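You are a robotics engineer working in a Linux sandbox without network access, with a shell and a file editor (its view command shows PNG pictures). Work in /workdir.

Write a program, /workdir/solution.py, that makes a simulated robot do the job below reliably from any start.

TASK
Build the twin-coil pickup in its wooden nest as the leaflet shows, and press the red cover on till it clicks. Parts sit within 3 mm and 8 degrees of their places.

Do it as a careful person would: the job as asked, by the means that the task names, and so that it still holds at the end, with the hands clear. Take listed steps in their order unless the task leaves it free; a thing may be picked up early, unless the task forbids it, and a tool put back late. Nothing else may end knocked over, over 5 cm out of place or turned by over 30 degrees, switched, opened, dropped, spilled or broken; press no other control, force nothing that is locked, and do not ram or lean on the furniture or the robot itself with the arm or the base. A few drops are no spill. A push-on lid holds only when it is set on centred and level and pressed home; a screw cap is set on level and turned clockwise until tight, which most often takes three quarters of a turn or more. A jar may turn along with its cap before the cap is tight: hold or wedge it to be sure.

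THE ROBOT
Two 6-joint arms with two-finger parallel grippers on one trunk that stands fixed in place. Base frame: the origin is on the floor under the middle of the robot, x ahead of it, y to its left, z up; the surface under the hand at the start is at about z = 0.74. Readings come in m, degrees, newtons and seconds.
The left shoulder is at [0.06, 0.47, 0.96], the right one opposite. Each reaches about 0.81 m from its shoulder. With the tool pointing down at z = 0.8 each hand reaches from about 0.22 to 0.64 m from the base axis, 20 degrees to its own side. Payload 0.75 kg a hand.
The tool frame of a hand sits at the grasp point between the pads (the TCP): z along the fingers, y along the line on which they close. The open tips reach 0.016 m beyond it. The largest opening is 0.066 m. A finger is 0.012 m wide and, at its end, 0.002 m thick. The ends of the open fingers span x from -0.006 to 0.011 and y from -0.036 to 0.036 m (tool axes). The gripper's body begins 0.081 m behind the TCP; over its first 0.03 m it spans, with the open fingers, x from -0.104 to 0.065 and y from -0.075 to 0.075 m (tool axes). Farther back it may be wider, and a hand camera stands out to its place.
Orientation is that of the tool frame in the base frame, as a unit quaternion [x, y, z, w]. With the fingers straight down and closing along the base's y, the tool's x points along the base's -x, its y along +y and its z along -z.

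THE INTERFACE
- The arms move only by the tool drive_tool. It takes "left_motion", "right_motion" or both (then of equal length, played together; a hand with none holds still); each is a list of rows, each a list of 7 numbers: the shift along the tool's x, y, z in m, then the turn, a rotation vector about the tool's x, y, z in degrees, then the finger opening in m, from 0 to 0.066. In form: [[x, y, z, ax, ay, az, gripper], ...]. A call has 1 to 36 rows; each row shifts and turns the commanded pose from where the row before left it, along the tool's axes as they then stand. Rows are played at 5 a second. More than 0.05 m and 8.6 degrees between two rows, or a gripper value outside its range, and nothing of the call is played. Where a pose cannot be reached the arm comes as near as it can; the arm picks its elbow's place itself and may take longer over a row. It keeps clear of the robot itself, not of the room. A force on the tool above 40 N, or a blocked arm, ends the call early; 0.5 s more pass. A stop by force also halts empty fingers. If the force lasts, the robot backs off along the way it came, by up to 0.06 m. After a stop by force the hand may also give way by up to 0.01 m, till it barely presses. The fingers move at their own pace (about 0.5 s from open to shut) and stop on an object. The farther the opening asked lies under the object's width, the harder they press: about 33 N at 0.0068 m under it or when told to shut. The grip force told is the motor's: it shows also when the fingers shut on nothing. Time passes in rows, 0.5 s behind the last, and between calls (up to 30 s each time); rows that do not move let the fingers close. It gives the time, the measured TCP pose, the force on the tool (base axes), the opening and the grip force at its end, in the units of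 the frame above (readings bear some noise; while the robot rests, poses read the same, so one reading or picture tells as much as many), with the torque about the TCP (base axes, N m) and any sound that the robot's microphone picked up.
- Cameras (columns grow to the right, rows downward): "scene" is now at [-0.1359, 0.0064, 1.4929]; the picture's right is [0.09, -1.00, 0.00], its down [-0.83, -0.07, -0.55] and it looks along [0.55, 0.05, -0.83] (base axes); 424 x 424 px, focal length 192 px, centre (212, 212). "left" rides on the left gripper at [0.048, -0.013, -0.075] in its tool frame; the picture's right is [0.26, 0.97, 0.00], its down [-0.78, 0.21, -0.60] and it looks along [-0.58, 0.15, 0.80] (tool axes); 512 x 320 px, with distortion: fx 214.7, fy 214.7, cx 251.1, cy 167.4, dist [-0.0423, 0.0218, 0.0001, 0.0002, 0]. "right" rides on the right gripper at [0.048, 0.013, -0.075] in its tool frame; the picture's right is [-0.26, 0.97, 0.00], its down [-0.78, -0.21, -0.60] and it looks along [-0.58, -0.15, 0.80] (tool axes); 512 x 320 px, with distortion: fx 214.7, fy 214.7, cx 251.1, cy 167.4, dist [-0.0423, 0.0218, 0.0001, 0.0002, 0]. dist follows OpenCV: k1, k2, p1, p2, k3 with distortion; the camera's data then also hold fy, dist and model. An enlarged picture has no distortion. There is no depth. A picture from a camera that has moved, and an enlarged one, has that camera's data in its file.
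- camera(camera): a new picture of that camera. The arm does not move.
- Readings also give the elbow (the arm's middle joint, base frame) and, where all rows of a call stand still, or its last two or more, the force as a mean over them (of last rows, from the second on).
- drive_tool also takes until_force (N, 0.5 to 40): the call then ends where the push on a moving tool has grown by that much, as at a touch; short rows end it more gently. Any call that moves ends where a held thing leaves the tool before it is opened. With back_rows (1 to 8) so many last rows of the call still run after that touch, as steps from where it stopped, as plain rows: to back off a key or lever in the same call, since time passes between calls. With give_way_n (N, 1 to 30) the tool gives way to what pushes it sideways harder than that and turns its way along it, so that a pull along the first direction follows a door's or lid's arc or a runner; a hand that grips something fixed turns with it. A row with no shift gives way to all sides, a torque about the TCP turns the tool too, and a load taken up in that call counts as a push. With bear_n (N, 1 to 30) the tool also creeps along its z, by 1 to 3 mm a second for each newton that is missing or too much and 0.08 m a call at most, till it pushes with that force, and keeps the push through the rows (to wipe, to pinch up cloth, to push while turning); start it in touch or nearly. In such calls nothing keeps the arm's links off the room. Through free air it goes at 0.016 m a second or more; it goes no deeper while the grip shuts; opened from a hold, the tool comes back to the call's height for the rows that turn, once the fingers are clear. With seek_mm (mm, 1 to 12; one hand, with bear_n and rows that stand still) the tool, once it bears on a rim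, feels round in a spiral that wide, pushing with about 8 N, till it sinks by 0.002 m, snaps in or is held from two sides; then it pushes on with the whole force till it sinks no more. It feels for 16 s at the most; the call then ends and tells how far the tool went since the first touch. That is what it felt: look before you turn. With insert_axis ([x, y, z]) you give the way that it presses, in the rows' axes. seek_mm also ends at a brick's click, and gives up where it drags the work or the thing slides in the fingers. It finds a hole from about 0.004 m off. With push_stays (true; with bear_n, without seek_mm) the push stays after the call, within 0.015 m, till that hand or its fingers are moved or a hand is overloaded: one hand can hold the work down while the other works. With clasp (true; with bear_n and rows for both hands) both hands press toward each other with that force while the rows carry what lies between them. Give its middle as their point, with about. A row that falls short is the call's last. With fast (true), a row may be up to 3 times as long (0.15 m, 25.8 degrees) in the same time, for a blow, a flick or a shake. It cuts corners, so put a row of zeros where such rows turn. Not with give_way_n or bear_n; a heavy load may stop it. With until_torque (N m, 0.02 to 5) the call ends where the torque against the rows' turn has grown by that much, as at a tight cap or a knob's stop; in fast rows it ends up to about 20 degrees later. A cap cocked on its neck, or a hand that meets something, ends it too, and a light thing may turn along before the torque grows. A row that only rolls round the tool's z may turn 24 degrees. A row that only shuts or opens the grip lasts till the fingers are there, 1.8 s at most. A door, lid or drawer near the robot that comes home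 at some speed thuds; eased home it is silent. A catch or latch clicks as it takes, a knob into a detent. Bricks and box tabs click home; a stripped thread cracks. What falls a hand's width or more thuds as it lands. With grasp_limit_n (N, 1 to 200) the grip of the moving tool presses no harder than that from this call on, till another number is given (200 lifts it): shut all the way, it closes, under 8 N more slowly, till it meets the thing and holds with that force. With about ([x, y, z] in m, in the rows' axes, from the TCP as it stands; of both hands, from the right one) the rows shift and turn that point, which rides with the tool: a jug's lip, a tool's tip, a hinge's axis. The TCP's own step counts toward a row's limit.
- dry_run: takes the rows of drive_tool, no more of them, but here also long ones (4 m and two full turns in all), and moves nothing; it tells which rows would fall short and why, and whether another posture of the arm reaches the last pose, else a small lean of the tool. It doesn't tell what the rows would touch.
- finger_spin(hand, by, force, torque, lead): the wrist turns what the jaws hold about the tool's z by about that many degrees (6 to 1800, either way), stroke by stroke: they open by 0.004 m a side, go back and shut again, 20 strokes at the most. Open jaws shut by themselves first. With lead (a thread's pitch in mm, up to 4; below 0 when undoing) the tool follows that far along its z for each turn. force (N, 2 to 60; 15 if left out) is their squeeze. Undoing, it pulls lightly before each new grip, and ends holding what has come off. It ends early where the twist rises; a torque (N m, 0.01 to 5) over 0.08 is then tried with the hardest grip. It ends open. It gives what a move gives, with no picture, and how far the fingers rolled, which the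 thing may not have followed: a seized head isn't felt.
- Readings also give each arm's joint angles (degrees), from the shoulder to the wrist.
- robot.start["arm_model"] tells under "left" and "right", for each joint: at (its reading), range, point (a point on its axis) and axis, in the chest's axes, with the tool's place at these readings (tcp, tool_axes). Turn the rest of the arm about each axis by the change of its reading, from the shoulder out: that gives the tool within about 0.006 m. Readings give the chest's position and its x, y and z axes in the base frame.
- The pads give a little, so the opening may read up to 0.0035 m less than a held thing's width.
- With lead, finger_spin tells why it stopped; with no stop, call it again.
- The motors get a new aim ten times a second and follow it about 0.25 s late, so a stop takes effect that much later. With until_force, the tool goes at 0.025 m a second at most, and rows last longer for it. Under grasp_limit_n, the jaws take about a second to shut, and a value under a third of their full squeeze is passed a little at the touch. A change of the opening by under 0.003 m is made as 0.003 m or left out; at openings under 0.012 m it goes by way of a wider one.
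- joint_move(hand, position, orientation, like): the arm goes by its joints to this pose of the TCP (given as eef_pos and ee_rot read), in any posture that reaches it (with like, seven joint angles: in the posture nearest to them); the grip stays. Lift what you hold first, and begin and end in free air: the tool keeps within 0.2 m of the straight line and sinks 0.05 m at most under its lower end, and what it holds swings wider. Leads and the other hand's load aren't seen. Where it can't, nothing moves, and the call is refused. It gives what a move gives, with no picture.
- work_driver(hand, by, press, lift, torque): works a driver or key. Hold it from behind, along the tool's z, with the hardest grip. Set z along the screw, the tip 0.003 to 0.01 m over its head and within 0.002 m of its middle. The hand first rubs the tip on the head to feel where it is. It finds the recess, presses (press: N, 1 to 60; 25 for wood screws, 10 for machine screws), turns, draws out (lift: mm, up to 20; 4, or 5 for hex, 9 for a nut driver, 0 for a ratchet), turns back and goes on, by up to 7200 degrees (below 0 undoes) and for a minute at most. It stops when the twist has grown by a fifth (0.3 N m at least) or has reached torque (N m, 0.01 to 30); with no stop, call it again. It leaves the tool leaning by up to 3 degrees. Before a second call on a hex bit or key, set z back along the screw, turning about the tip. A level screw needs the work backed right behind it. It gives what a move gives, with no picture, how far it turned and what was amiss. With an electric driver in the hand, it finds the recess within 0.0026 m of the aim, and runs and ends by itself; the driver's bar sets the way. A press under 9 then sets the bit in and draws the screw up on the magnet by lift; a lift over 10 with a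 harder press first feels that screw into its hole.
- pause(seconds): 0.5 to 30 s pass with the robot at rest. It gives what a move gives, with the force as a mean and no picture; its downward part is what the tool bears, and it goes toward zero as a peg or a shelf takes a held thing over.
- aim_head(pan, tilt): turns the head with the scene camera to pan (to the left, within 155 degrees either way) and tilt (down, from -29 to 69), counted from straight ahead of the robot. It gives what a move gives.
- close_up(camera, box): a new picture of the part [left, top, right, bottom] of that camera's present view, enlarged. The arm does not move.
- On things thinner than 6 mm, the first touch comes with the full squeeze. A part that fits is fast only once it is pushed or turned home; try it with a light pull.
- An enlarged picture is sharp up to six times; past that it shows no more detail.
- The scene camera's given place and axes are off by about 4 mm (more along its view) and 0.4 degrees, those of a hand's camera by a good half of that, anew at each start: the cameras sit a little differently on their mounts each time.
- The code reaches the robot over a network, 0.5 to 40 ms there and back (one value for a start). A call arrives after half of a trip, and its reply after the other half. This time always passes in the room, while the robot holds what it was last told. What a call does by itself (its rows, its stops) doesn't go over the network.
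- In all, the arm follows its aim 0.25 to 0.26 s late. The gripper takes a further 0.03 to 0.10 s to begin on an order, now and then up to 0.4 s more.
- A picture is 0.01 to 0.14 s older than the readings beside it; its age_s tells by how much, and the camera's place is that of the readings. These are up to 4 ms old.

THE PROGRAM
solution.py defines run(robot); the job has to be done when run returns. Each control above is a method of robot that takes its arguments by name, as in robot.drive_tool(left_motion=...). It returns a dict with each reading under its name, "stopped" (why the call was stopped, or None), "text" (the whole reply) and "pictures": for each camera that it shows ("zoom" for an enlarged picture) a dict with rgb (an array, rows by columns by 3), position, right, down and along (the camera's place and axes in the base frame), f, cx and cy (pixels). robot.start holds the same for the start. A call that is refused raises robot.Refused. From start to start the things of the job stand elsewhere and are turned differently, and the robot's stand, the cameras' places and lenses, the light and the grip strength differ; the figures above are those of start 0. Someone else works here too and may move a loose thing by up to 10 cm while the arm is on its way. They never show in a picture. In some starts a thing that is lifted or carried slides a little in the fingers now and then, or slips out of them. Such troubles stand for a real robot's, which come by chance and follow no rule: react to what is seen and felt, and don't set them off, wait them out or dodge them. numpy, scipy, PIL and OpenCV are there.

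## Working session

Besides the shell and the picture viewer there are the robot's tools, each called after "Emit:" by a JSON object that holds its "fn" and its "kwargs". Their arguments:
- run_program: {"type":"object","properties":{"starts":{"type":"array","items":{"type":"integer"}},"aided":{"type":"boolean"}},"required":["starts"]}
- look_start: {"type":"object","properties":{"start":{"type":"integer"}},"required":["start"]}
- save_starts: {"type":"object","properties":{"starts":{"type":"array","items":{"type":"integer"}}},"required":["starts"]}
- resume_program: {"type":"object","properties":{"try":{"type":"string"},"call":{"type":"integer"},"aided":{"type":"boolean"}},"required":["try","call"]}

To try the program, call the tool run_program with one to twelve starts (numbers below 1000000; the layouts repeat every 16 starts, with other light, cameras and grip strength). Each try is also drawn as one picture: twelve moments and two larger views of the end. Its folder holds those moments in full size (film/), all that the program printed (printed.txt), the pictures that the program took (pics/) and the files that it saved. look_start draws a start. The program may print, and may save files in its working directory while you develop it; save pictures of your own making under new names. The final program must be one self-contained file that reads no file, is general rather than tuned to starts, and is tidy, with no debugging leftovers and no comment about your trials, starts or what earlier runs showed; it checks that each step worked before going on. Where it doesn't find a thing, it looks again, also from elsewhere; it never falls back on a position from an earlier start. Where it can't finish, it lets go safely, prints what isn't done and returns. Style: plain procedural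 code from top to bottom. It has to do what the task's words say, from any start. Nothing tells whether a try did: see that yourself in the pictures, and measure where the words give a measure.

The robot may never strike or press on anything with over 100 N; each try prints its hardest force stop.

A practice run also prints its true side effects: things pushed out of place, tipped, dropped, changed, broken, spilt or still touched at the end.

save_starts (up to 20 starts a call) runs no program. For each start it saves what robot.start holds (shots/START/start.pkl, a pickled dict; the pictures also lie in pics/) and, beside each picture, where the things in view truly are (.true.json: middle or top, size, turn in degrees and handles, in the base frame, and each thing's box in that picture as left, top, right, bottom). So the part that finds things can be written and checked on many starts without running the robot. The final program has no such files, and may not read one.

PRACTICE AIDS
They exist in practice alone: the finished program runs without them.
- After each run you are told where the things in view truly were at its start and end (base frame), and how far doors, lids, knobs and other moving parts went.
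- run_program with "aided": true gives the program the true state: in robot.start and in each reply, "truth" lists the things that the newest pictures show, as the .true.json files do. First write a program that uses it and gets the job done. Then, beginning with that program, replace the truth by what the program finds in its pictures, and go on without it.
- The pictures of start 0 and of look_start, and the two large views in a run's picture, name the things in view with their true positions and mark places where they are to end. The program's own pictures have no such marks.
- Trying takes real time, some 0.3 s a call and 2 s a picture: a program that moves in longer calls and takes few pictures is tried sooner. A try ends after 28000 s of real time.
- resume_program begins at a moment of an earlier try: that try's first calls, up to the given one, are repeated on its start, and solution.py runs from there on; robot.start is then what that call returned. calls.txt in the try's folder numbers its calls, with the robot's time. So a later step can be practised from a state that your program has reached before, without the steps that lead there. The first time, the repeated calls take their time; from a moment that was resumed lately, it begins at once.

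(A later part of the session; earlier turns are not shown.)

```bash
cd /workdir && cat src/g_plan.py
```

```text
# ---------------------------------------------------------------- choosing a grasp
# A grasp gives the tool's pose in the part's frame; the fingers close along the part's y. At a positive
# lean the camera is above the fingers. A rough grasp only serves to put a part somewhere handier.

def grasp(width, x, z, lean, cost=0.0, y=0.0, yaw=0.0, roll=0.0, rough=False):
    """The fingers' lowest corner lies z mm above the part's underside."""
    lean, yaw, roll = lean * DEG, yaw * DEG, roll * DEG
    z += 5 * abs(np.sin(lean)) * (abs(lean) < 1.1) + width / 2 * abs(np.tan(roll))
    tool = shift(x * MM, y * MM, z * MM) @ turn(2, yaw) @ turn(0, roll) @ turn(1, np.pi + lean) @ shift(*-TIP)
    tag = np.round([width, x, y, lean / DEG, yaw / DEG, roll / DEG])  # DEBUG
    return {"tag": tag, "tool": tool, "width": width * MM / np.cos(roll), "cost": cost, "rough": rough}  # DEBUG
    return {"tool": tool, "width": width * MM / np.cos(roll), "cost": cost, "rough": rough}


def skew_grasps(width, x, z):
    """Rough grasps that reach farther, because the hand need not be square to the part."""
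    return [grasp(width, x, z, lean, abs(x) / 30 + (roll / 10) ** 2 + (yaw / 10) ** 2, 0, yaw, roll, True)
            for x, lean, yaw, roll in lattice([-x, 0, x], [-52, -35, 20, 35, 43], [-13, 0, 13], [-18, -12, -6, 0, 6, 12, 18])]


LEANS = range(-35, 45, 5)
GRASPS = {
    "base": [grasp(27, x, 9, lean) for x in (-PIN, PIN) for lean in LEANS]
    + [grasp(3.8, PIN, 9, lean, 2, y, yaw, rough=True) for y in (-ROW, ROW) for yaw in range(0, 360, 15) for lean in (0, 15, 30)],
    "magnet": [grasp(12, x, z, lean, abs(x) / 8 + z - 3.2) for x in (0, -8, 8, -16, 16) for z in (3.2, 4.4) for lean in LEANS]
    + skew_grasps(12, 20, 1.5),
    "coil": [grasp(21.9, x, 8.5, lean, abs(x) / 7) for x in (0, -8, 8, -16, 16) for lean in LEANS] + skew_grasps(21.9, 20, 2),
    "pole": [grasp(9.4, 0, 9.5, lean) for lean in range(-55, 60, 5)]
    + [grasp(9.4, 0, 10.6, lean, rough=True) for lean in (65, 75, 90, 105, 115)],
    "cover": [grasp(51.9, x, 9, lean, abs(x) / 15) for x in (0, -12, 12, -24, 24) for lean in LEANS] + skew_grasps(51.9, 32, 3),
}
ASPECTS = {kind: [turn(2, 0), turn(2, np.pi)] for kind in SEATS}
ASPECTS["pole"] = [end @ turn(2, a * DEG) for end in (np.eye(4), END_OVER) for a in range(0, 360, 15)]
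DEPTHS = {"base": 4.7 * MM, "magnet": 4 * MM, "coil": 13.7 * MM, "pole": 14 * MM, "cover": 22 * MM}  # how far each goes in
GAPS = [(14 * MM, 0.0), (9 * MM, 0.5), (5.5 * MM, 2.0)]  # how much wider than the part the fingers open, and the cost
RELEASE = 3.5 * MM


def height_maps(job, but=None):
    heights = height_map(job, but)
    return [widen(heights, margin * MM) for margin in (0, 1, 2, 4)]


def posture_cost(arm, tool):
    """How badly a pose suits the arm and its camera, counting its failures there."""
    if tool[2, 2] > -0.5 or abs(tool[2, 1]) > 0.33:
        return np.inf
    joints = joints_for(arm, tool)
    if room(joints) < 1.5 * DEG:
        return np.inf
    sight = np.arccos(unit(tool[:3, :3] @ (arm["mount"][:3, 3] - TIP))[2])
    strain = (max(0, 60 - joints[2] / DEG) / 12) ** 2 + (max(0, 30 - joints[4] / DEG) / 10) ** 2
    failures = sum(distance(T, tool) < 0.015 and np.abs(T - tool).max() < 0.2 for T in arm["failed"])
    return strain + (sight / 0.6) ** 2 + 8 * tool[2, 1] ** 2 + failures ** 2


def squeeze_cost(job, maps, points):
    """How close the points come to other things."""
    for heights, cost in zip(maps[::-1], (0, 1, 3, 8)):
        if overlap(job, heights, points) <= 0:
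            return cost
    return np.inf


def best_pick(job, arm, thing, hold, maps):
    """The cheapest way to take a thing with this grasp: cost, aspect and opening."""
    best = (np.inf, None, None)
    for aspect in ASPECTS[thing["kind"]]:
        tool = thing["pose"] @ aspect @ hold["tool"]
        posture = posture_cost(arm, tool) + hold["cost"]
        for gap, cost in GAPS:
            if posture + cost < best[0]:
                opening = min(OPEN, hold["width"] + gap)
                cost += posture + squeeze_cost(job, maps, apply(tool, hand_points(hold["width"], opening)))
                best = min(best, (cost, aspect, opening), key=lambda b: b[0])
    return best


def hand_stop(job, maps, tool, width):
    """How far above this pose the hand has to stay."""
    return max(0, overlap(job, maps[1], apply(tool, hand_points(width, width + RELEASE))))


def best_place(job, arm, kind, target, hold, maps, depth):
    """The cheapest way to put a part down with this grasp: cost and aspect."""
    costs = [posture_cost(arm, target @ aspect @ hold["tool"]) for aspect in ASPECTS[kind]]
    for k in np.argsort(costs):
        tool = target @ ASPECTS[kind][k] @ hold["tool"]
        if np.isfinite(costs[k]) and hand_stop(job, maps, tool, hold["width"]) <= 0.45 * depth:
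            return 1.5 * costs[k], ASPECTS[kind][k]
    return np.inf, None


def endings(job, kind, seats, maps):
    """Every arm and grasp that can bring this kind of part to one of the seats."""
    plans = []
    for hand, arm in job["arms"].items():
        seat = max(seats, key=lambda s: s[1, 3] + SIDE[hand] * s[0, 3])
        for hold in GRASPS[kind]:
            cost, aspect = (np.inf, None) if hold["rough"] else best_place(job, arm, kind, job["nest"] @ seat, hold, maps, DEPTHS[kind])
            if aspect is not None:
                plans.append({"hand": hand, "hold": hold, "cost": cost, "seat": seat, "target": job["nest"] @ seat @ aspect})
    return sorted(plans, key=lambda p: p["cost"] + p["hold"]["cost"])


def plan_direct(job, thing, plans, maps, limit=np.inf):
    """The cheapest of the plans with a pick put before it, or None."""
    best = None
    for plan in plans:
        if plan["cost"] + plan["hold"]["cost"] < limit:
            cost, aspect, opening = best_pick(job, job["arms"][plan["hand"]], thing, plan["hold"], maps)
            if cost + plan["cost"] < limit:
                limit = cost + plan["cost"]
                best = dict(plan, cost=limit, thing=thing, aspect=aspect, opening=opening)
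    return best


def free_spots(job, thing, maps, lies):
    """Poses on the bare mat with room round them, the nearest first."""
    heights, points = widen(maps[0], 0.016), part_points(thing["kind"])
    spots = [job["nest"] @ shift(x, y) for x, y in lattice(np.arange(-0.19, 0.2, 0.02), np.arange(-0.13, 0.14, 0.02))]
    for spot in sorted(spots, key=lambda s: distance(s, thing["pose"])):
        for lie in lies:
            if distance(spot, thing["pose"]) > 0.02 and overlap(job, heights, apply(spot @ lie, points)) < MM:
                yield spot @ lie


def plan_aside(job, thing, plans, maps):
    """A plan that puts the thing on the mat where it is easy to take again, or None."""
    kind = thing["kind"]
    picks = [(*best_pick(job, arm, thing, hold, maps), arm, hold) for arm in job["arms"].values() for hold in GRASPS[kind]]
    picks = sorted([p for p in picks if np.isfinite(p[0])], key=lambda p: p[0])[:6]
    turned = [turn(2, a * DEG) for a in (0, 30, 150, 60, 120, 90)]
    for lies in [[shift()], [T @ LIES[-1][1] for T in turned]] if kind == "pole" else [turned]:
        for target in free_spots(job, thing, maps, lies) if picks else []:
            for cost, aspect, opening, arm, hold in picks:
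                more, end = best_place(job, arm, kind, target, hold, maps, 0)
                if more < cost + 4:
                    onward = plan_direct(job, dict(thing, pose=target), plans, maps, plans[0]["cost"] + (3 if target[2, 2] > 0.5 else 7))
                    if onward:
                        return {"hand": arm["hand"], "hold": hold, "cost": cost + onward["cost"] + 5, "seat": None,
                                "target": target @ end, "thing": thing, "aspect": aspect, "opening": opening}
                    break
    return None


def neighbours(job, thing, margin):
    """The other loose things that lie over this one or within a margin of it, the highest first."""
    own = widen(height_map(dict(job, things=[thing])) - height_map(dict(job, things=[])), margin)
    shadows = [apply(t["pose"], part_points(t["kind"])) * [1, 1, 0] + [0, 0, TABLE] for t in job["things"]]
    near = [t for t, shadow in zip(job["things"], shadows) if t is not thing and overlap(job, own, shadow) > MM]
    return sorted(near, key=lambda t: -middle(t)[2])


def make_plan(job, kind, seats):
    """What to move next so as to fill one of the seats, or None."""
    options = []
    for thing in sorted([t for t in job["things"] if t["kind"] == kind], key=lambda t: -t["worth"] - upright(t)):
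        maps = height_maps(job, thing)
        riders = [t for t in neighbours(job, thing, MM) if middle(t)[2] > middle(thing)[2] + 5 * MM and t["kind"] == "pole"]
        plans = endings(job, kind, seats, maps)
        plan = None if riders else plan_direct(job, thing, plans, maps)
        if plan and plan["cost"] < plans[0]["cost"] + 7:
            return plan
        options.append((thing, maps, plans, plan, riders))
    for thing, maps, plans, plan, riders in options:
        found = [p for p in (plan, None if riders else plan_aside(job, thing, plans, maps)) if p]
        if found:
            return min(found, key=lambda p: p["cost"])
        for other in riders or neighbours(job, thing, 0.02):
            maps = height_maps(job, other)
            plan = plan_aside(job, other, endings(job, other["kind"], SEATS[other["kind"]], maps), maps)
            if plan:
                return plan
    return None
```

```bash
cd /workdir && cat src/h_work.py; cat dev/dbg.py build.py
```

```text
# ---------------------------------------------------------------- keeping track of the loose parts

def twins(job, thing):
    return [t for t in job["things"] if t["kind"] == thing["kind"] and np.linalg.norm(middle(t) - middle(thing)) < 9 * MM]


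def forget(job, *things):
    job["things"] = [t for t in job["things"] if all(t is not thing for thing in things)]


def note_things(job, view):
    """Adds the loose parts that a view shows."""
    found = detect(tinted(job, view), job["nest"], fixed_solids(job))
    trace("survey", view, solids_of(found), np.eye(4))
    for thing in found:
        if all(t["worth"] < thing["worth"] for t in twins(job, thing)):
            forget(job, *twins(job, thing))
            job["things"].append(thing)


def survey(job):
    """Looks over the whole kit with the scene camera. Of what was known, it keeps only what is hidden from there."""
    for arm in job["arms"].values():
        park(arm)
    known, job["things"] = job["things"], []
    for x, y in lattice([-0.12, 0.17], [-0.08, 0.07]):
        note_things(job, scene_view(job, apply(job["nest"], lattice([x - 0.18, x + 0.18], [y - 0.1, y + 0.1], [0]))))
    screens, eye = planes_of(all_solids(job)), job["scene pose"][:3, 3]
    job["things"] += [t for t in known if not twins(job, t) and hidden(middle(t)[None], eye, screens, 0)[0]]
    log("survey", [(t["kind"][:3], np.round(middle(t) / MM).astype(int).tolist(), round(float(t["worth"]), 2)) for t in job["things"]])


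def all_found(job):
    kinds = [t["kind"] for t in job["things"] + job["built"]]
    return all(kinds.count(kind) >= len(SEATS[kind]) for kind in SEATS)


def look_down(job, point):
    """Notes what a hand's camera shows from as nearly over a point as it can get."""
    hand = "left" if point[1] > 0 else "right"
    arm = call_up(job, hand)
    inward = unit(np.array([0.06, 0.47 * SIDE[hand], point[2]]) - point)
    for back in np.arange(0, 0.3, 0.03):
        poses = viewpoints(arm, point + back * inward, 0.19)
        if poses:
            arm["opening"] = OPEN
            travel(job, arm, min(poses, key=lambda T: posture_cost(arm, T)), 0.03)
            note_things(job, hand_view(arm))
            return


def search_by_hand(job, done):
    """Looks behind the cover and then over the rest of the mat, until done tells that it is enough."""
    spots = [middle(t) + [0.03, 0, 0] for t in job["things"] if t["kind"] == "cover"]
    for x, y in [(0.17, -0.12), (0.03, -0.12), (-0.13, -0.12), (0, 0), (0.22, 0.05), (0.08, 0.12), (-0.1, 0.12), (-0.17, 0)]:
        spots.append(apply(job["nest"], (x, y, 0)))
    for spot in spots:
        if done():
            return
        look_down(job, spot)
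        log("by hand", spot / MM, len(job["things"]))


def surroundings(kind, pose, margin):
    return (apply(pose, part_points(kind))[:, None] + lattice([-margin, margin], [-margin, margin], [0])).reshape(-1, 3)


# ---------------------------------------------------------------- picking

def hover(job, arm, tool):
    """Goes to where the hand is clear above a pose, even if it arrives a little off."""
    height = max(0, overlap(job, widen(height_map(job), 5 * MM), apply(tool, hand_points(arm["opening"]))))
    return travel(job, arm, shift(z=max(height + 11 * MM, 18 * MM)) @ tool)


def check_thing(job, arm, thing):
    """Measures a loose part with the hand's camera. Tells whether it is there."""
    kind, screens = thing["kind"], all_solids(job, thing)
    view = hand_view(arm, surroundings(kind, thing["pose"], 0.02))
    flat = kind == "pole" or thing["worth"] > 1 or (tilt_of(thing["pose"]) < DEG and kind != "base")
    spread = FLAT * [1, 1, 1.5, 1, 1, 0.01 if kind == "pole" and upright(thing) else 1] if flat else TILTED
    pose, share = measure(view, kind, thing["pose"], spread, 6 * MM, screens, (-0.06, 0, 0.06))
    trace("check_" + kind, view, [(SHAPES[kind], np.eye(4))], pose, share, screens, prior=thing["pose"])
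    log("check", kind, share, tw(inverse(thing["pose"]) @ pose))
    thing["pose"] = pose
    return share > 0.5


def grip(arm, plan, goal):
    """Lowers the open fingers round a part and shuts them. Tells whether they hold it."""
    hold = plan["hold"]
    short = lower(arm, goal, TIP)
    before = miss(arm, goal, TIP)  # DEBUG
    if short < 2.5 * MM:
        set_fingers(arm, 0)
    log("grip", short / MM, "width", arm["width"] / MM, before[:3] / MM, miss(arm, goal, TIP) / SMALL)
    if short >= 2.5 * MM or not -min(4.5 * MM, 0.7 * hold["width"]) < arm["width"] - hold["width"] < (3 + 3 * hold["rough"]) * MM:
        set_fingers(arm, plan["opening"])
        return False
    off = to_twist(shift(*-TIP) @ inverse(tool_pose(arm)) @ goal @ shift(*TIP)) * [1, 0, 1, 0, 1, 0]
    pose = shift(*TIP) @ to_pose(off) @ shift(*-TIP) @ inverse(hold["tool"])
    arm["held"] = {"kind": plan["thing"]["kind"], "pose": pose, "width": arm["width"]}
    return True


def pick(job, arm, plan):
    """Takes the plan's part, unless it lies otherwise than planned. Tells whether the hand now holds it."""
    thing = plan["thing"]
    arm["opening"] = plan["opening"]
    expected = thing["pose"] @ plan["aspect"] @ plan["hold"]["tool"]
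    if hover(job, arm, expected):
        if not check_thing(job, arm, thing):
            forget(job, thing)
            survey(job)
        else:
            goal = thing["pose"] @ plan["aspect"] @ plan["hold"]["tool"]
            if np.abs(to_twist(inverse(expected) @ goal) / SMALL).max() < 4 and grip(arm, plan, goal):
                forget(job, thing)
                return True
    arm["failed"].append(expected)
    return False


def holds(arm):
    return arm["width"] > max(0.5 * arm["held"]["width"], arm["held"]["width"] - 8 * MM)


def let_go(arm, extra):
    set_fingers(arm, min(OPEN, arm["held"]["width"] + extra + 2 * MM))
    arm["held"] = None
    rise(arm, 0.035)


def put_down(job, arm, target):
    """Sets the held part down loose."""
    held = arm["held"]
    goal = target @ inverse(held["pose"])
    if travel(job, arm, shift(z=0.014) @ goal):
        lower(arm, shift(z=-MM) @ goal, TIP)
    kept = holds(arm)
    log("put down", kept, miss(arm, goal, TIP) / SMALL, arm["width"] / MM)
    trace("aside_" + held["kind"], hand_view(arm, surroundings(held["kind"], target, 0.02)), [(SHAPES[held["kind"]], held["pose"])], tool_pose(arm))
    let_go(arm, 0.012)
    if kept:
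        job["things"].append({"kind": held["kind"], "pose": target, "worth": 1.0})
    else:
        survey(job)


# ---------------------------------------------------------------- fitting the parts together

IN_HAND = np.array([2 * MM, 0.5 * MM, 1 * MM, 0.02, 0.06, 0.02])
IN_SEAT = np.array([1 * MM, 1 * MM, 0.4 * MM, 0.003, 0.003, 0.015])
ON_SEAT = np.array([3 * MM, 3 * MM, 4 * MM, 0.04, 0.08, 0.06])
TAKERS = {"base": "nest", "magnet": "base", "coil": "base", "pole": "coil", "cover": "base"}


def check_held(arm, view):
    """Measures how the part sits in the fingers."""
    held = arm["held"]
    pinch = shift(*apply(inverse(held["pose"]), TIP))
    group = [(SHAPES[held["kind"]], inverse(pinch))]
    pose, share, _ = locate(view, group, view["tool"] @ held["pose"] @ pinch, IN_HAND, 3 * MM)
    trace("held_" + held["kind"], view, group, pose, share, prior=view["tool"] @ held["pose"] @ pinch)
    log("held", share, tw(inverse(view["tool"] @ held["pose"] @ pinch) @ pose))
    if share > 0.4:
        held["pose"] = inverse(view["tool"]) @ pose @ inverse(pinch)


def seat_shift(job, view, kind, pose):
    """How the thing that takes a part at this pose stands, against where it should."""
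    stack = [{"kind": "nest", "pose": job["nest"]}] + job["built"]
    taker = min([t for t in stack if t["kind"] == TAKERS[kind]], key=lambda t: distance(t["pose"], pose))
    group = [(SHAPES[taker["kind"]], np.eye(4))]
    screens = solids_of([t for t in stack if t is not taker]) + [(SHAPES[kind], pose)]
    seen, share, _ = locate(view, group, taker["pose"], IN_SEAT, 2 * MM, screens=screens)
    trace("seat_" + taker["kind"], view, group, seen, share, screens, prior=taker["pose"])
    log("seat", taker["kind"], share, tw(inverse(taker["pose"]) @ seen))
    return seen @ inverse(taker["pose"]) if share > 0.4 else np.eye(4)


def insert(job, arm, seat):
    """Lowers the held part into its seat, lifting it and looking again if it catches. Tells whether it went in."""
    held, kind, target = arm["held"], arm["held"]["kind"], seat
    for attempt in range(9):
        arrived = travel(job, arm, shift(z=DEPTHS[kind] + (18 if kind == "cover" else 12) * MM) @ target @ inverse(held["pose"]))
        if not arrived or not holds(arm):
            return False
        view = hand_view(arm, np.vstack([surroundings(kind, target, 0.02), apply(tool_pose(arm) @ held["pose"], part_points(kind))]))
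        check_held(arm, view)
        target = seat_shift(job, view, kind, view["tool"] @ held["pose"]) @ seat
        foot, to_tool = held["pose"][:3, 3], inverse(held["pose"])
        goal = target @ to_tool
        stop = hand_stop(job, height_maps(job), goal, arm["width"])
        if kind == "magnet":  # it dips one end into the slot, and slides that up to the slot's end
            lower(arm, target @ shift(2 * MM, 0, 2.3 * MM) @ to_tool, foot)
            goal = target @ shift(x=-1.2 * MM) @ to_tool
            nudge(arm, miss(arm, goal, foot) * [1, 1, 0, 0, 0, 0], foot)
        short = stop + lower(arm, shift(z=stop) @ goal, foot)
        log("insert", kind, attempt, "short", short / MM, "stop", stop / MM, "width", arm["width"] / MM)
        trace("down_" + kind, hand_view(arm, surroundings(kind, target, 0.02)), [(SHAPES[kind], held["pose"])], tool_pose(arm))
        if short < ENTERED[kind]:
            return True
    return False


ENTERED = {"base": 2.6 * MM, "magnet": 3.5 * MM, "coil": 8.5 * MM, "pole": 9 * MM, "cover": 6 * MM}  # from this height on, a part is in


def check_seat(job, arm, kind, seat):
    """Measures a part against the thing that takes it, from two sides. Returns its pose, or None if it is not there."""
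    group, screens, prior = [(SHAPES[kind], np.eye(4))], fixed_solids(job), np.diag(ON_SEAT ** -2)
    depth, slope = DEPTHS[kind], DEPTHS[kind] / (max(SIZES[kind][0], 72) * MM)
    starts = [seat, seat @ shift(z=depth)] + [seat @ shift(z=depth / 2) @ turn(1, s * slope) for s in (1, -1)]
    above, weight, pull = tool_pose(arm), prior, np.zeros(6)
    arm["opening"] = OPEN
    for step in (0.0,) if kind == "pole" else (0.02, -0.025):
        follow(arm, straight(arm, tool_pose(arm), shift(z=0.01) @ above @ shift(y=step * SIDE[arm["hand"]])), rest=2)
        view = hand_view(arm, surroundings(kind, seat, 0.02))
        view["pose"] = inverse(seat_shift(job, view, kind, seat)) @ view["pose"]
        pose, share, information = max([fit(view, group, seat, ON_SEAT, T, screens) for start in starts
                                        for T in [start] + search(view, group, start, 4 * MM, screens=screens, keep=1)], key=lambda f: f[1])
        trace("after_" + kind, view, group, pose, share, screens, prior=seat)
        log("after", kind, share, tw(inverse(seat) @ pose))
        if share > 0.5:
            weight, pull = weight + information, pull + (information + prior) @ to_twist(inverse(seat) @ pose)
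    return seat @ to_pose(np.linalg.solve(weight, pull)) if pull.any() else None


def proudness(kind, pose, seat):
    """How far the higher end of a part stands above its seat."""
    half = SIZES[kind][0] / 2 * MM
    return apply(inverse(seat) @ pose, [(-half, 0, 0), (half, 0, 0)])[:, 2].max()


def clicked(arm):
    return "snap" in arm["heard"] or "click" in arm["heard"]


def press(job, arm, kind, pose, x, forces):
    """Presses on top of a part with the shut fingers, harder and harder. Tells whether it clicked."""
    tools = [pose @ shift(x=x) @ aspect @ grasp(0, 0, SIZES[kind][2], lean)["tool"] for aspect in ASPECTS["pole"] for lean in range(0, 45, 5)]
    tool = min(tools, key=lambda T: posture_cost(arm, T) + 10 * T[2, 2] + abs(T[:3, 1] @ pose[:3, 0]))
    arm["opening"] = 0
    if travel(job, arm, shift(z=0.014) @ tool):
        lower(arm, shift(z=-0.02) @ tool, TIP)
        for force in forces:
            log("press", force, miss(arm, tool, TIP) / SMALL, clicked(arm))
            if clicked(arm) or not bear_down(arm, force):
                break
        log("pressed", miss(arm, tool, TIP) / SMALL, clicked(arm))
        rise(arm, 0.035)
    return clicked(arm)


def fit_part(job, arm, plan):
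    """Brings the held part to its seat and sees whether it sits there."""
    kind, seat = plan["thing"]["kind"], job["nest"] @ plan["seat"]
    target = plan["target"] @ turn(1, -3 * DEG * (kind == "magnet"))
    arm["heard"] = ""
    if not insert(job, arm, target) and holds(arm):
        arm["failed"].append(plan["target"] @ plan["hold"]["tool"])
        return put_down(job, arm, plan["thing"]["pose"] @ plan["aspect"])
    near = np.linalg.norm((tool_pose(arm) @ arm["held"]["pose"] - seat)[:2, 3]) < 0.02
    let_go(arm, RELEASE)
    pose = check_seat(job, arm, kind, seat) if near else None
    if pose is None:
        return survey(job)
    log("SEATED", kind, proudness(kind, pose, seat) / MM, tw(inverse(seat) @ pose))
    if kind == "cover":
        press(job, arm, kind, pose, 0, (10, 18, 26, 33))
        pose = check_seat(job, arm, kind, seat)
        log("SEATED", kind, proudness(kind, pose, seat) / MM, tw(inverse(seat) @ pose))
    if proudness(kind, pose, seat) < (4 if kind == "pole" else 2) * MM:
        job["built"].append({"kind": kind, "pose": seat})
    else:
        job["things"].append({"kind": kind, "pose": pose, "worth": 2.0})


def empty_seats(job, kind):
    filled = [t["pose"] for t in job["built"] if t["kind"] == kind]
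    return [seat for seat in SEATS[kind] if all(distance(job["nest"] @ seat, T) > 3 * MM for T in filled)]


def fill_seats(job, kind):
    """One step of the leaflet. Tells whether it is done."""
    fruitless = 0
    for _ in range(2 * len(SEATS[kind]) + 14):
        seats = empty_seats(job, kind)
        if not seats or fruitless == 2:
            break
        checkpoint(job)
        plan = make_plan(job, kind, seats)
        if not plan:
            fruitless += 1
            survey(job)
            search_by_hand(job, lambda: make_plan(job, kind, seats))
            continue
        fruitless = 0
        arm = call_up(job, plan["hand"])
        log("PLAN", plan["thing"]["kind"], np.round(middle(plan["thing"]) / MM), plan["hand"], plan["hold"]["tag"], "cost", plan["cost"], "aside" if plan["seat"] is None else plan["seat"][:2, 3] / MM)
        if not pick(job, arm, plan):
            continue
        if plan["seat"] is None:
            put_down(job, arm, plan["target"])
        else:
            fit_part(job, arm, plan)
    return not empty_seats(job, kind)


def build(job):
    for kind in SEATS:
        if not fill_seats(job, kind):
            print("Not done:", kind)
            break
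    for arm in job["arms"].values():
        park(arm)


def run(robot):
    robot = Spy(robot)  # DEBUG
    job = {"robot": robot, "arms": {hand: new_arm(robot, hand) for hand in SIDE}, "things": [], "built": []}
    for arm in job["arms"].values():
        park(arm)
    find_kit(job)
    log("nest", tw(job["nest"]))
    survey(job)
    for hand in SIDE:
        calibrate(job, call_up(job, hand))
    search_by_hand(job, lambda: all_found(job))
    build(job)

# ---- debugging aids (development builds only)
import pickle, sys, os, time
np.set_printoptions(precision=2, suppress=True, linewidth=220)
DBG = {"n": 0, "calls": 0, "t": 0, "truth": None}
def log(*a):
    if "f" not in DBG: DBG["f"] = open("out.txt", "a")
    print(f"[{DBG['calls']} {DBG['t']:.0f}s]", *[round(float(x), 2) if isinstance(x, (float, np.floating)) else x for x in a], file=DBG["f"], flush=True)
def tw(T): return to_twist(T) / np.repeat([MM, DEG], 3)
def trace(tag, view, group, pose, share=0, screens=(), **extra):
    os.makedirs("dbg", exist_ok=True)
    DBG["n"] += 1
    name = f"dbg/{DBG['n']:03d}_{DBG['calls']}_{tag}"
    v = {k: x for k, x in view.items() if k not in ("colour", "maps", "tint", "clear", "rgb")}
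    v["png"] = cv2.imencode(".png", view["rgb"].astype(np.uint8))[1]
    names = lambda G: [(next((k for k in SHAPES if SHAPES[k] is f), f), a) for f, a in G]
    pickle.dump(dict(view=v, group=names(group), pose=pose, share=share, screens=names(screens), truth=DBG["truth"], **extra), open(name + ".pkl", "wb"))
class Spy:
    def __init__(s, robot): s.r = robot; s.start = robot.start; s.Refused = robot.Refused
    def __getattr__(s, name):
        def call(**kw):
            r = getattr(s.r, name)(**kw)
            DBG["calls"] += 1
            DBG["t"] = r.get("time", DBG["t"])
            if r.get("truth") and r.get("pictures"): DBG["truth"] = r["truth"]
            extra = [l for l in r["text"].split("\n") if l.strip() and "joints allow" not in l and not l.startswith(("left_", "right_", "chest", "head", "time", "stops so"))]
            if name not in ("camera", "close_up") and (extra or r["stopped"]): log("REPLY", name, r["stopped"], extra)
            return r
        return call
def checkpoint(job):
    os.makedirs("ck", exist_ok=True)
    j = dict(job, robot=None, arms={h: dict(a, robot=None) for h, a in job["arms"].items()}, start=job["robot"].start)
    pickle.dump(j, open(f"ck/{DBG['calls']}.pkl", "wb")); log("CHECKPOINT")
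def restore(robot, path):
    job = pickle.load(open(path, "rb")); robot.start = job.pop("start"); job["robot"] = robot
    for a in job["arms"].values(): a["robot"] = robot
    DBG["calls"] = int(os.path.basename(path)[:-4])
    return job
import glob,sys,re
src=''.join(open(f).read() for f in sorted(glob.glob('/workdir/src/*.py')))
if len(sys.argv)>1 and sys.argv[1]=='final':
    src=''.join(l for l in src.splitlines(True) if not re.match(r'\s*(log|trace|checkpoint)\(',l) and '# DEBUG' not in l)
    src=src.rstrip()+'\n'
else:
    src+=open('/workdir/dev/dbg.py').read()
    for f in sys.argv[1:]: src+=open(f).read()
open('/workdir/solution.py','w').write(src);compile(src,'s','exec');print(len(src.splitlines()),'lines')
```

```bash
cd /workdir && cat runs/02[1-5]*/out.txt | grep REPLY | sed -E 's/^\[[0-9]+ [0-9]+s\] //' | sed -E 's/[0-9]+(\.[0-9]+)?/N/g' | sort | uniq -c | sort -rn | cut -c1-420 | head -30; cat dev/sum.py; cat dev/plansim.py
```

```text
      9 REPLY drive_tool None ['heard: snap']
      5 REPLY drive_tool None ['stops so far: N, the hardest at N N']
      2 REPLY drive_tool stopped in row N (left hand): the force on the tool passed its limit at N N (the readings are from after the stop); the commanded pose is now the measured one ['stopped in row N (left hand): the force on the tool passed its limit at N N (the readings are from after the stop); the commanded pose is now the measured one']
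      1 REPLY joint_move None ['stops so far: N, the hardest at N N']
      1 REPLY drive_tool stopped in row N (right hand): the held thing left the tool; the commanded pose is now the measured one ['stopped in row N (right hand): the held thing left the tool; the commanded pose is now the measured one']
      1 REPLY drive_tool stopped in row N (right hand): the force on the tool passed its limit at N N (the readings are from after the stop); the commanded pose is now the measured one ['stops so far: N, the hardest at N N', 'stopped in row N (right hand): the force on the tool passed its limit at N N (the readings are from after the stop); the commanded pose is now the measured one']
      1 REPLY drive_tool stopped in row N (left hand): the force on the tool passed its limit at N N (the readings are from after the stop); the commanded pose is now the measured one ['heard: snap', 'stopped in row N (left hand): the force on the tool passed its limit at N N (the readings are from after the stop); the commanded pose is now the measured one']
import sys,glob,re
num=lambda s:[float(x) for x in re.findall(r'-?\d+\.?\d*(?:e[-+]\d+)?|inf',s)]
for d in sorted(glob.glob(f'/workdir/runs/{sys.argv[1]}*'),key=lambda d:(d.split('_')[0],int(d.split('start')[1].split('_')[0]))):
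    L=[re.sub(r' +',' ',l.strip()).replace('[ ','[') for l in open(d+'/out.txt')];o=[];pk={};ns=0;plan=''
    for l in L:
        if '] ' not in l: continue
        h,b=l.split('] ',1);h=h[1:].split()[0];n=num(b);w=b.split();bad=False
        if w[0]=='PLAN':
            if plan: o.append('unfinished '+plan)
            plan=h+' '+b;bad='aside' in b or n[9]>6
        elif w[0]=='insert': pk[w[1]]=pk.get(w[1],'')+w[2];plan=''
        elif w[0]=='put': plan='';bad='False' in b
        elif w[0]=='SEATED': bad=abs(n[0])>(2.2 if w[1] in('pole','cover') else 1.2)
        elif w[0]=='check': bad=n[0]<.7 or max(map(abs,n[1:]))>3.5
        elif w[0]=='held': bad=n[0]<.7 or max(map(abs,n[1:]))>3
        elif w[0] in('seat','after'): bad=0<n[0]<.6
        elif w[0]=='grip': bad=n[0]>1 or max(map(abs,n[2:5]))>2.5
        elif w[0]=='survey': ns+=1;bad=ns>1 or b.count('(')!=14;b=f"survey {b.count('(')} min worth {min(n[3::4] or [0])}"
        elif w[0]=='calibrated': bad=n[0]<6 or n[1]<6;b=b[:24]
        elif w[0] in('REPLY','by','joint_move'): bad='heard: snap' not in b
        elif w[0]=='press': pk['press']=pk.get('press','')+w[-1][0]
        elif w[0] not in('step','CHECKPOINT','nest','pressed'): bad=True
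        if bad: o.append(h+' '+b[:125])
    print('==',d.split('/')[-1],L[-1].split(']')[0][1:],' '.join(f'{k[:3]}:{v}' for k,v in pk.items()),open(d+'/printed.txt').read()[-300:].strip())
    for x in o[:int(sys.argv[2]) if len(sys.argv)>2 else 16]: print('  ',x[:140])
exec(open('/workdir/dev/off.py').read())
L=pickle.load(open('/workdir/dev/things.pkl','rb'))
for s in map(int,sys.argv[1:]):
    N,th=L[s];job=fakejob(N);job['things']=th;t0=time.time();o=[]
    for kind in SEATS:
        seats=list(SEATS[kind])
        for _ in range(len(seats)+5):
            if not seats: break
            p=make_plan(job,kind,seats)
            if not p: o.append(kind.upper()+' NONE'+str([(np.round(middle(t)/MM),round(yaw_of(t['pose'])/DEG)) for t in job['things'] if t['kind']==kind]));job['built']+=[dict(kind=kind,pose=N@x) for x in seats];break
            g=p['hold']['tag']
            o.append(f"{p['thing']['kind'][:3]}{'' if p['seat'] is not None else '-ASIDE'+str(g[[0,4,5]])+str(np.round(middle(p['thing'])/MM))+str(round(yaw_of(p['thing']['pose'])/DEG))}:{p['hand'][0]}{g[3]:.0f}/{p['cost']:.0f}")
            if p['seat'] is None: p['thing']['pose']=p['target']
            else:
                seats=[x for x in seats if x is not p['seat']];job['things']=[t for t in job['things'] if t is not p['thing']];job['built'].append(dict(kind=kind,pose=N@p['seat']))
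    print(s,f'{time.time()-t0:.0f}s',' '.join(x for x in o if 'NONE' in x or 'ASIDE' in x or float(x.split('/')[-1])>3),flush=True)
```

```bash
cd /workdir && for r in runs/02[1-3]*; do echo "== $r"; awk '/PLAN cover/{f=1} f' $r/out.txt | grep -v "   step" | cut -c1-190; done | head -170
```

```text
== runs/021_start2
== runs/021_start4
[373 610s] PLAN cover [578. -21. 754.] right [52.  0.  0. 40.  0.  0.] cost 0.71 [0. 0.]
[376 623s] check cover 0.99 [-0.37 -0.62 -0.02 -0.04 -0.01  0.13]
[384 632s] grip -0.41 width 50.9 [ 0.53 -0.32  0.41] [ 1.08 -0.62  0.61  0.41  0.44 -0.33]
[386 637s] held 0.79 [-1.37 -0.08  0.3  -0.3  -0.22 -0.25]
[386 637s] seat base 0.0 [0. 0. 0. 0. 0. 0.]
[400 651s] insert cover 0 short 1.22 stop 0.0 width 50.8
[405 654s] seat base 0.0 [0. 0. 0. 0. 0. 0.]
[405 654s] after cover 0.88 [-0.31 -0.6   1.7   0.2   0.65 -0.08]
[407 656s] seat base 0.9 [ 0.31 -0.13 -0.01 -0.   -0.   -0.4 ]
[407 656s] after cover 0.97 [-0.65 -0.54  1.77 -0.13  0.54  0.26]
[407 656s] SEATED cover 2.19 [-0.44 -0.58  1.62  0.04  0.63  0.1 ]
[413 666s] press 10 [ 0.38 -0.04  0.85  0.46 -0.09  0.1 ] False
[414 671s] REPLY drive_tool None ['heard: snap']
[414 671s] press 18 [-0.53 -1.24  1.88  0.3   0.24  0.05] False
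[415 675s] press 26 [-0.98 -1.71  1.76  0.06  0.32  0.07] False
[416 679s] press 33 [-0.75 -1.49  1.76  0.14  0.23  0.14] False
[417 682s] REPLY drive_tool stopped in row 11 (right hand): the force on the tool passed its limit at 40 N (the readings are from after the stop); the commanded pose is now the measured one 
[418 683s] REPLY drive_tool None ['stops so far: 1, the hardest at 40 N']
[419 684s] REPLY joint_move None ['stops so far: 1, the hardest at 40 N']
[419 684s] pressed [ 3.95  3.64  1.32  1.42 -1.07 -0.09] False
[420 685s] REPLY drive_tool None ['stops so far: 1, the hardest at 40 N']
[421 687s] REPLY drive_tool None ['stops so far: 1, the hardest at 40 N']
[422 687s] seat base 0.0 [0. 0. 0. 0. 0. 0.]
[422 687s] after cover 0.87 [0.31 0.26 0.72 0.14 0.71 0.12]
[423 688s] REPLY drive_tool None ['stops so far: 1, the hardest at 40 N']
[424 688s] seat base 0.95 [ 0.04  0.37 -0.01 -0.   -0.   -0.01]
[424 688s] after cover 0.86 [ 0.2   0.04  0.34  0.29  0.63 -0.18]
[424 688s] SEATED cover 1.16 [ 0.43  0.16  0.83  0.15  0.36 -0.02]
[425 692s] REPLY drive_tool None ['stops so far: 1, the hardest at 40 N']
== runs/022_start0
[397 637s] PLAN cover [608. -24. 754.] right [ 52.  32.   0.  35. -13.  18.] cost 12.93 aside
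[400 647s] check cover 0.99 [ 0.51  0.16 -0.14 -0.05  0.06  0.17]
[407 654s] grip 0.44 width 55.1 [ 1.1  -0.21 -0.44] [-1.16 -0.85 -2.51 -0.04  0.17  0.33]
[417 674s] put down True [-2.04 -1.18 -0.99 -0.05  0.89  0.17] 54.9
[420 677s] CHECKPOINT
[420 677s] PLAN cover [599. -49. 754.] right [52.  0.  0. 40.  0.  0.] cost 0.77 [0. 0.]
[423 689s] check cover 0.99 [-4.09  2.23 -0.31 -0.02 -0.01 -7.02]
[423 689s] CHECKPOINT
[423 689s] PLAN cover [603. -46. 754.] right [52.  0.  0. 40.  0.  0.] cost 1.8 [0. 0.]
[425 692s] check cover 0.99 [-0.1   0.01 -0.13 -0.02 -0.01  0.02]
[432 699s] grip -1.72 width 50.8 [1.12 0.34 1.72] [ 0.4   0.37  1.53  0.74  0.39 -0.45]
[434 704s] held 0.99 [-2.04 -0.16  1.25 -0.97  0.34 -0.36]
[434 704s] seat base 0.0 [0. 0. 0. 0. 0. 0.]
[447 716s] insert cover 0 short 2.12 stop 0.0 width 50.8
[452 720s] seat base 0.0 [0. 0. 0. 0. 0. 0.]
[452 720s] after cover 0.95 [ 0.06 -0.26  0.93  0.19 -0.37  0.08]
[454 722s] seat base 0.0 [ 0.52  1.84  0.01 -0.   -0.   -0.18]
[454 722s] after cover 0.97 [-0.03  0.1   1.21  0.24 -0.32 -0.03]
[454 722s] SEATED cover 1.49 [-0.1  -0.14  1.34  0.08 -0.17  0.01]
[461 732s] press 10 [-0.75 -1.   -0.03 -0.09  0.21 -0.19] False
[462 736s] REPLY drive_tool None ['heard: snap']
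[462 736s] press 18 [-0.34 -0.49  0.99  0.24  0.03 -0.04] True
[462 736s] pressed [-0.34 -0.49  0.99  0.24  0.03 -0.04] True
[465 739s] seat base 0.0 [0. 0. 0. 0. 0. 0.]
[465 739s] after cover 0.97 [ 0.3  -0.88 -0.16 -0.1   0.13 -0.07]
[467 740s] seat base 0.0 [-0.1   1.13 -0.   -0.   -0.   -0.  ]
[467 740s] after cover 0.97 [ 0.42 -0.43 -0.13  0.66 -0.17  0.03]
[467 740s] SEATED cover 0.19 [ 0.4  -0.65  0.01  0.33 -0.2  -0.02]
== runs/022_start1
[465 901s] PLAN cover [ 565. -111.  754.] right [52.  0.  0. 35.  0.  0.] cost 0.45 [0. 0.]
[468 912s] check cover 0.99 [0.37 0.42 0.18 0.04 0.01 0.06]
[475 919s] grip -0.28 width 50.8 [-0.06  0.17  0.28] [-0.13  0.    0.38  0.51 -0.19  0.26]
[477 925s] held 0.98 [ 0.44 -0.01 -2.8  -0.04 -0.61 -0.09]
[477 925s] seat base 0.0 [0. 0. 0. 0. 0. 0.]
[491 938s] insert cover 0 short 1.05 stop 0.0 width 50.8
[496 942s] seat base 0.0 [0. 0. 0. 0. 0. 0.]
[496 942s] after cover 0.92 [ 0.68  0.22  1.79  0.69 -0.09  0.1 ]
[498 944s] seat base 0.91 [-0.03 -0.43 -0.    0.    0.   -0.04]
[498 944s] after cover 0.93 [ 1.    0.13  1.67 -0.33 -0.38  0.07]
[498 944s] SEATED cover 2.04 [ 0.78 -0.    1.92 -0.16 -0.14  0.11]
[504 952s] press 10 [-0.89 -0.94  0.48  0.18  0.18 -0.14] False
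[505 957s] REPLY drive_tool None ['heard: snap']
[505 957s] press 18 [-0.62 -0.48  1.68  0.1   0.23  0.18] True
[505 957s] pressed [-0.62 -0.48  1.68  0.1   0.23  0.18] True
[508 959s] seat base 0.0 [0. 0. 0. 0. 0. 0.]
[508 959s] after cover 0.95 [ 0.65 -0.31  0.45  0.35  0.67 -0.23]
[510 961s] seat base 0.0 [ 0.4   1.4   0.01 -0.   -0.   -0.18]
[510 961s] after cover 0.92 [ 0.32 -0.45  0.32 -0.12  0.33 -0.04]
[510 961s] SEATED cover 0.76 [ 0.55 -0.52  0.43 -0.18  0.36 -0.11]
== runs/022_start11
[382 608s] PLAN cover [588. -20. 754.] right [52. 32.  0. 43.  0.  6.] cost 8.03 aside
[385 620s] check cover 0.99 [ 0.22 -0.35 -0.05 -0.05  0.1  -0.01]
[392 627s] grip -1.3 width 51.8 [1.32 0.42 1.3 ] [ 0.    0.41  1.35  0.14 -0.27  0.08]
[403 640s] put down True [-0.71 -1.8  -0.32  0.02  0.9  -0.15] 51.8
[406 643s] CHECKPOINT
[406 643s] PLAN cover [616. -29. 754.] right [52.  0.  0. 40.  0.  0.] cost 1.14 [0. 0.]
[408 646s] check cover 0.99 [-1.5  -1.5  -0.57 -0.04 -0.05 -0.76]
[415 654s] grip 0.62 width 51.0 [-0.38 -0.95 -0.62] [-0.45 -0.88 -0.43 -1.61 -0.42 -0.12]
[417 659s] held 0.98 [-1.09  0.06  0.41  0.88  0.06 -0.17]
[417 659s] seat base 0.0 [0. 0. 0. 0. 0. 0.]
[430 672s] insert cover 0 short 1.85 stop 0.0 width 51.0
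[435 675s] seat base 0.0 [0. 0. 0. 0. 0. 0.]
[435 675s] after cover 0.96 [-0.09 -0.45  1.3   0.32 -0.26  0.28]
[437 677s] seat base 0.0 [ 0.22  1.45  0.03 -0.   -0.   -0.22]
[437 677s] after cover 0.93 [-0.05 -0.33  1.25  0.22 -0.18  0.29]
[437 677s] SEATED cover 1.52 [-0.11 -0.45  1.38  0.17 -0.15  0.28]
[444 687s] press 10 [-1.63 -1.93  0.74 -0.2   0.09  0.13] False
[445 692s] REPLY drive_tool None ['heard: snap']
[445 692s] press 18 [-0.65 -1.35  1.83 -0.29  0.01 -0.05] True
[445 692s] pressed [-0.65 -1.35  1.83 -0.29  0.01 -0.05] True
[448 694s] seat base 0.0 [0. 0. 0. 0. 0. 0.]
[448 694s] after cover 0.97 [0.02 0.08 0.23 0.22 0.45 0.05]
[450 696s] seat base 0.91 [ 0.14 -0.08  0.   -0.   -0.   -0.09]
[450 696s] after cover 0.95 [ 0.07  0.03  0.11 -0.15  0.17  0.42]
[450 696s] SEATED cover 0.38 [ 0.12 -0.09  0.28 -0.25  0.11  0.22]
== runs/022_start7
[406 680s] PLAN cover [592. -66. 754.] right [52. 32.  0. 35.  0. 18.] cost 12.32 aside
[409 694s] check cover 0.99 [-0.03  0.38 -0.15  0.03 -0.03  0.02]
[416 701s] grip -0.07 width 55.8 [-0.62  0.57  0.07] [-0.84  0.38 -0.03  0.82  0.2   0.32]
[423 712s] put down True [-2.05 -1.45 -4.56 -0.09  0.6  -0.05] 54.1
[426 715s] CHECKPOINT
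[426 715s] PLAN cover [604. -50. 754.] right [52.  0.  0. 40.  0.  0.] cost 1.4 [0. 0.]
[428 719s] check cover 0.99 [-3.16  4.24 -0.06 -0.   -0.09 -0.38]
[428 719s] CHECKPOINT
[428 719s] PLAN cover [609. -49. 754.] right [52. 24.  0. 40.  0.  0.] cost 2.19 [0. 0.]
[430 722s] check cover 0.99 [ 0.04  0.03  0.16 -0.   -0.02 -0.01]
[437 729s] grip -0.64 width 50.7 [-0.45 -0.62  0.64] [-2.11  0.32  0.48 -0.11  0.21  0.48]
[439 734s] held 0.99 [ 0.18 -0.06 -0.32 -0.14  0.04 -0.  ]
[439 734s] seat base 0.0 [0. 0. 0. 0. 0. 0.]
[453 747s] insert cover 0 short 1.14 stop 0.0 width 50.7
[458 751s] seat base 0.0 [0. 0. 0. 0. 0. 0.]
[458 751s] after cover 0.89 [ 0.5  -0.44  1.22  0.14 -0.16  0.3 ]
[460 753s] seat base 0.0 [-0.48  1.03 -0.   -0.    0.    0.17]
[460 753s] after cover 0.9 [ 0.52 -0.73  1.48 -0.02 -0.14  0.23]
[460 753s] SEATED cover 1.39 [ 0.62 -0.47  1.14  0.22 -0.27  0.27]
[466 762s] press 10 [-0.48 -0.87 -0.12 -0.03  0.03  0.14] False
[467 767s] REPLY drive_tool None ['heard: snap']
[467 767s] press 18 [-0.26 -0.82  1.25  0.29 -0.    0.29] True
[467 767s] pressed [-0.26 -0.82  1.25  0.29 -0.    0.29] True
[470 769s] seat base 0.0 [0. 0. 0. 0. 0. 0.]
[470 769s] after cover 0.94 [ 0.82 -0.79 -0.29 -0.2   0.27 -0.05]
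[472 771s] seat base 0.0 [-0.14  1.19 -0.01 -0.   -0.    0.06]
[472 771s] after cover 0.96 [ 1.1  -0.51 -0.08  0.23  0.04  0.1 ]
[472 771s] SEATED cover -0.07 [ 1.   -0.59 -0.09  0.17 -0.02  0.01]
== runs/023_start13
[357 576s] PLAN cover [533.  22. 754.] left [52.  0.  0. 30.  0.  0.] cost 0.15 [0. 0.]
[360 590s] check cover 0.99 [-0.71 -0.07  0.11  0.   -0.02 -0.03]
[367 597s] grip -1.16 width 50.8 [ 0.42 -0.61  1.16] [-0.82  0.44  0.31 -0.31  0.19  0.12]
[370 609s] held 0.98 [-0.87  0.15  0.7   0.21  0.06 -0.08]
[370 609s] seat base 0.0 [0. 0. 0. 0. 0. 0.]
[382 620s] insert cover 0 short 4.06 stop 0.0 width 50.8
[387 624s] seat base 0.0 [0. 0. 0. 0. 0. 0.]
[387 624s] after cover 0.97 [-1.18 -1.81  3.85  0.82 -0.23  0.1 ]
[389 626s] seat base 1.0 [-0.16  0.6   0.   -0.    0.    0.12]
[389 626s] after cover 0.96 [-1.18 -2.17  3.36  1.17 -0.21 -0.18]
[389 626s] SEATED cover 3.27 [-1.26 -1.89  3.26  1.19 -0.01 -0.02]
[395 634s] press 10 [-0.67  0.85 -0.34 -0.17 -0.13  0.16] False
[396 638s] press 18 [ 0.43  1.22  0.27 -0.25 -0.23  0.01] False
[397 643s] press 26 [ 0.92  1.22  0.77 -0.25 -0.25 -0.14] False
[398 647s] press 33 [ 1.07  1.24  0.87 -0.17 -0.31  0.03] False
[399 650s] REPLY drive_tool stopped in row 11 (left hand): the force on the tool passed its limit at 50 N (the readings are from after the stop); the commanded pose is now the measured one [
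[401 651s] pressed [ 6.16 -5.22  2.84 -2.14 -1.75  0.02] True
[404 654s] seat base 0.0 [0. 0. 0. 0. 0. 0.]
[404 654s] after cover 0.94 [ 0.28  0.96  0.29  0.69 -1.57  0.06]
[406 656s] seat base 0.88 [ 0.04  0.48  0.   -0.    0.   -0.76]
[406 656s] after cover 0.98 [ 0.4   0.41  0.16 -0.36 -0.12  0.66]
[406 656s] SEATED cover 0.57 [ 0.49  0.51 -0.   -0.3  -0.63  0.38]
== runs/023_start14
[442 695s] PLAN cover [598.   6. 754.] right [ 52.  32.   0.  43. -13.  12.] cost 11.94 aside
[444 700s] check cover 0.99 [-0.42 -0.43 -0.11  0.06  0.   -0.09]
[452 708s] grip 0.24 width 55.3 [-0.99 -0.22 -0.24] [-1.24 -0.18 -0.31 -0.36 -0.35  0.64]
[459 729s] put down True [-0.98 -2.91 -7.72 -0.3   0.41 -0.01] 55.0
[462 732s] CHECKPOINT
[462 732s] PLAN cover [618. -18. 754.] right [52. 12.  0. 35.  0.  0.] cost 1.85 [0. 0.]
[464 736s] check cover 0.99 [-3.56 -1.03 -0.22  0.03 -0.14 -1.26]
[472 744s] grip 0.76 width 51.0 [ 0.51  0.08 -0.76] [-0.4  -0.09 -1.12 -2.13  0.28 -0.07]
[475 756s] held 0.97 [ 0.12  0.05  0.17  1.2   0.   -0.1 ]
[475 756s] seat base 0.0 [0. 0. 0. 0. 0. 0.]
```

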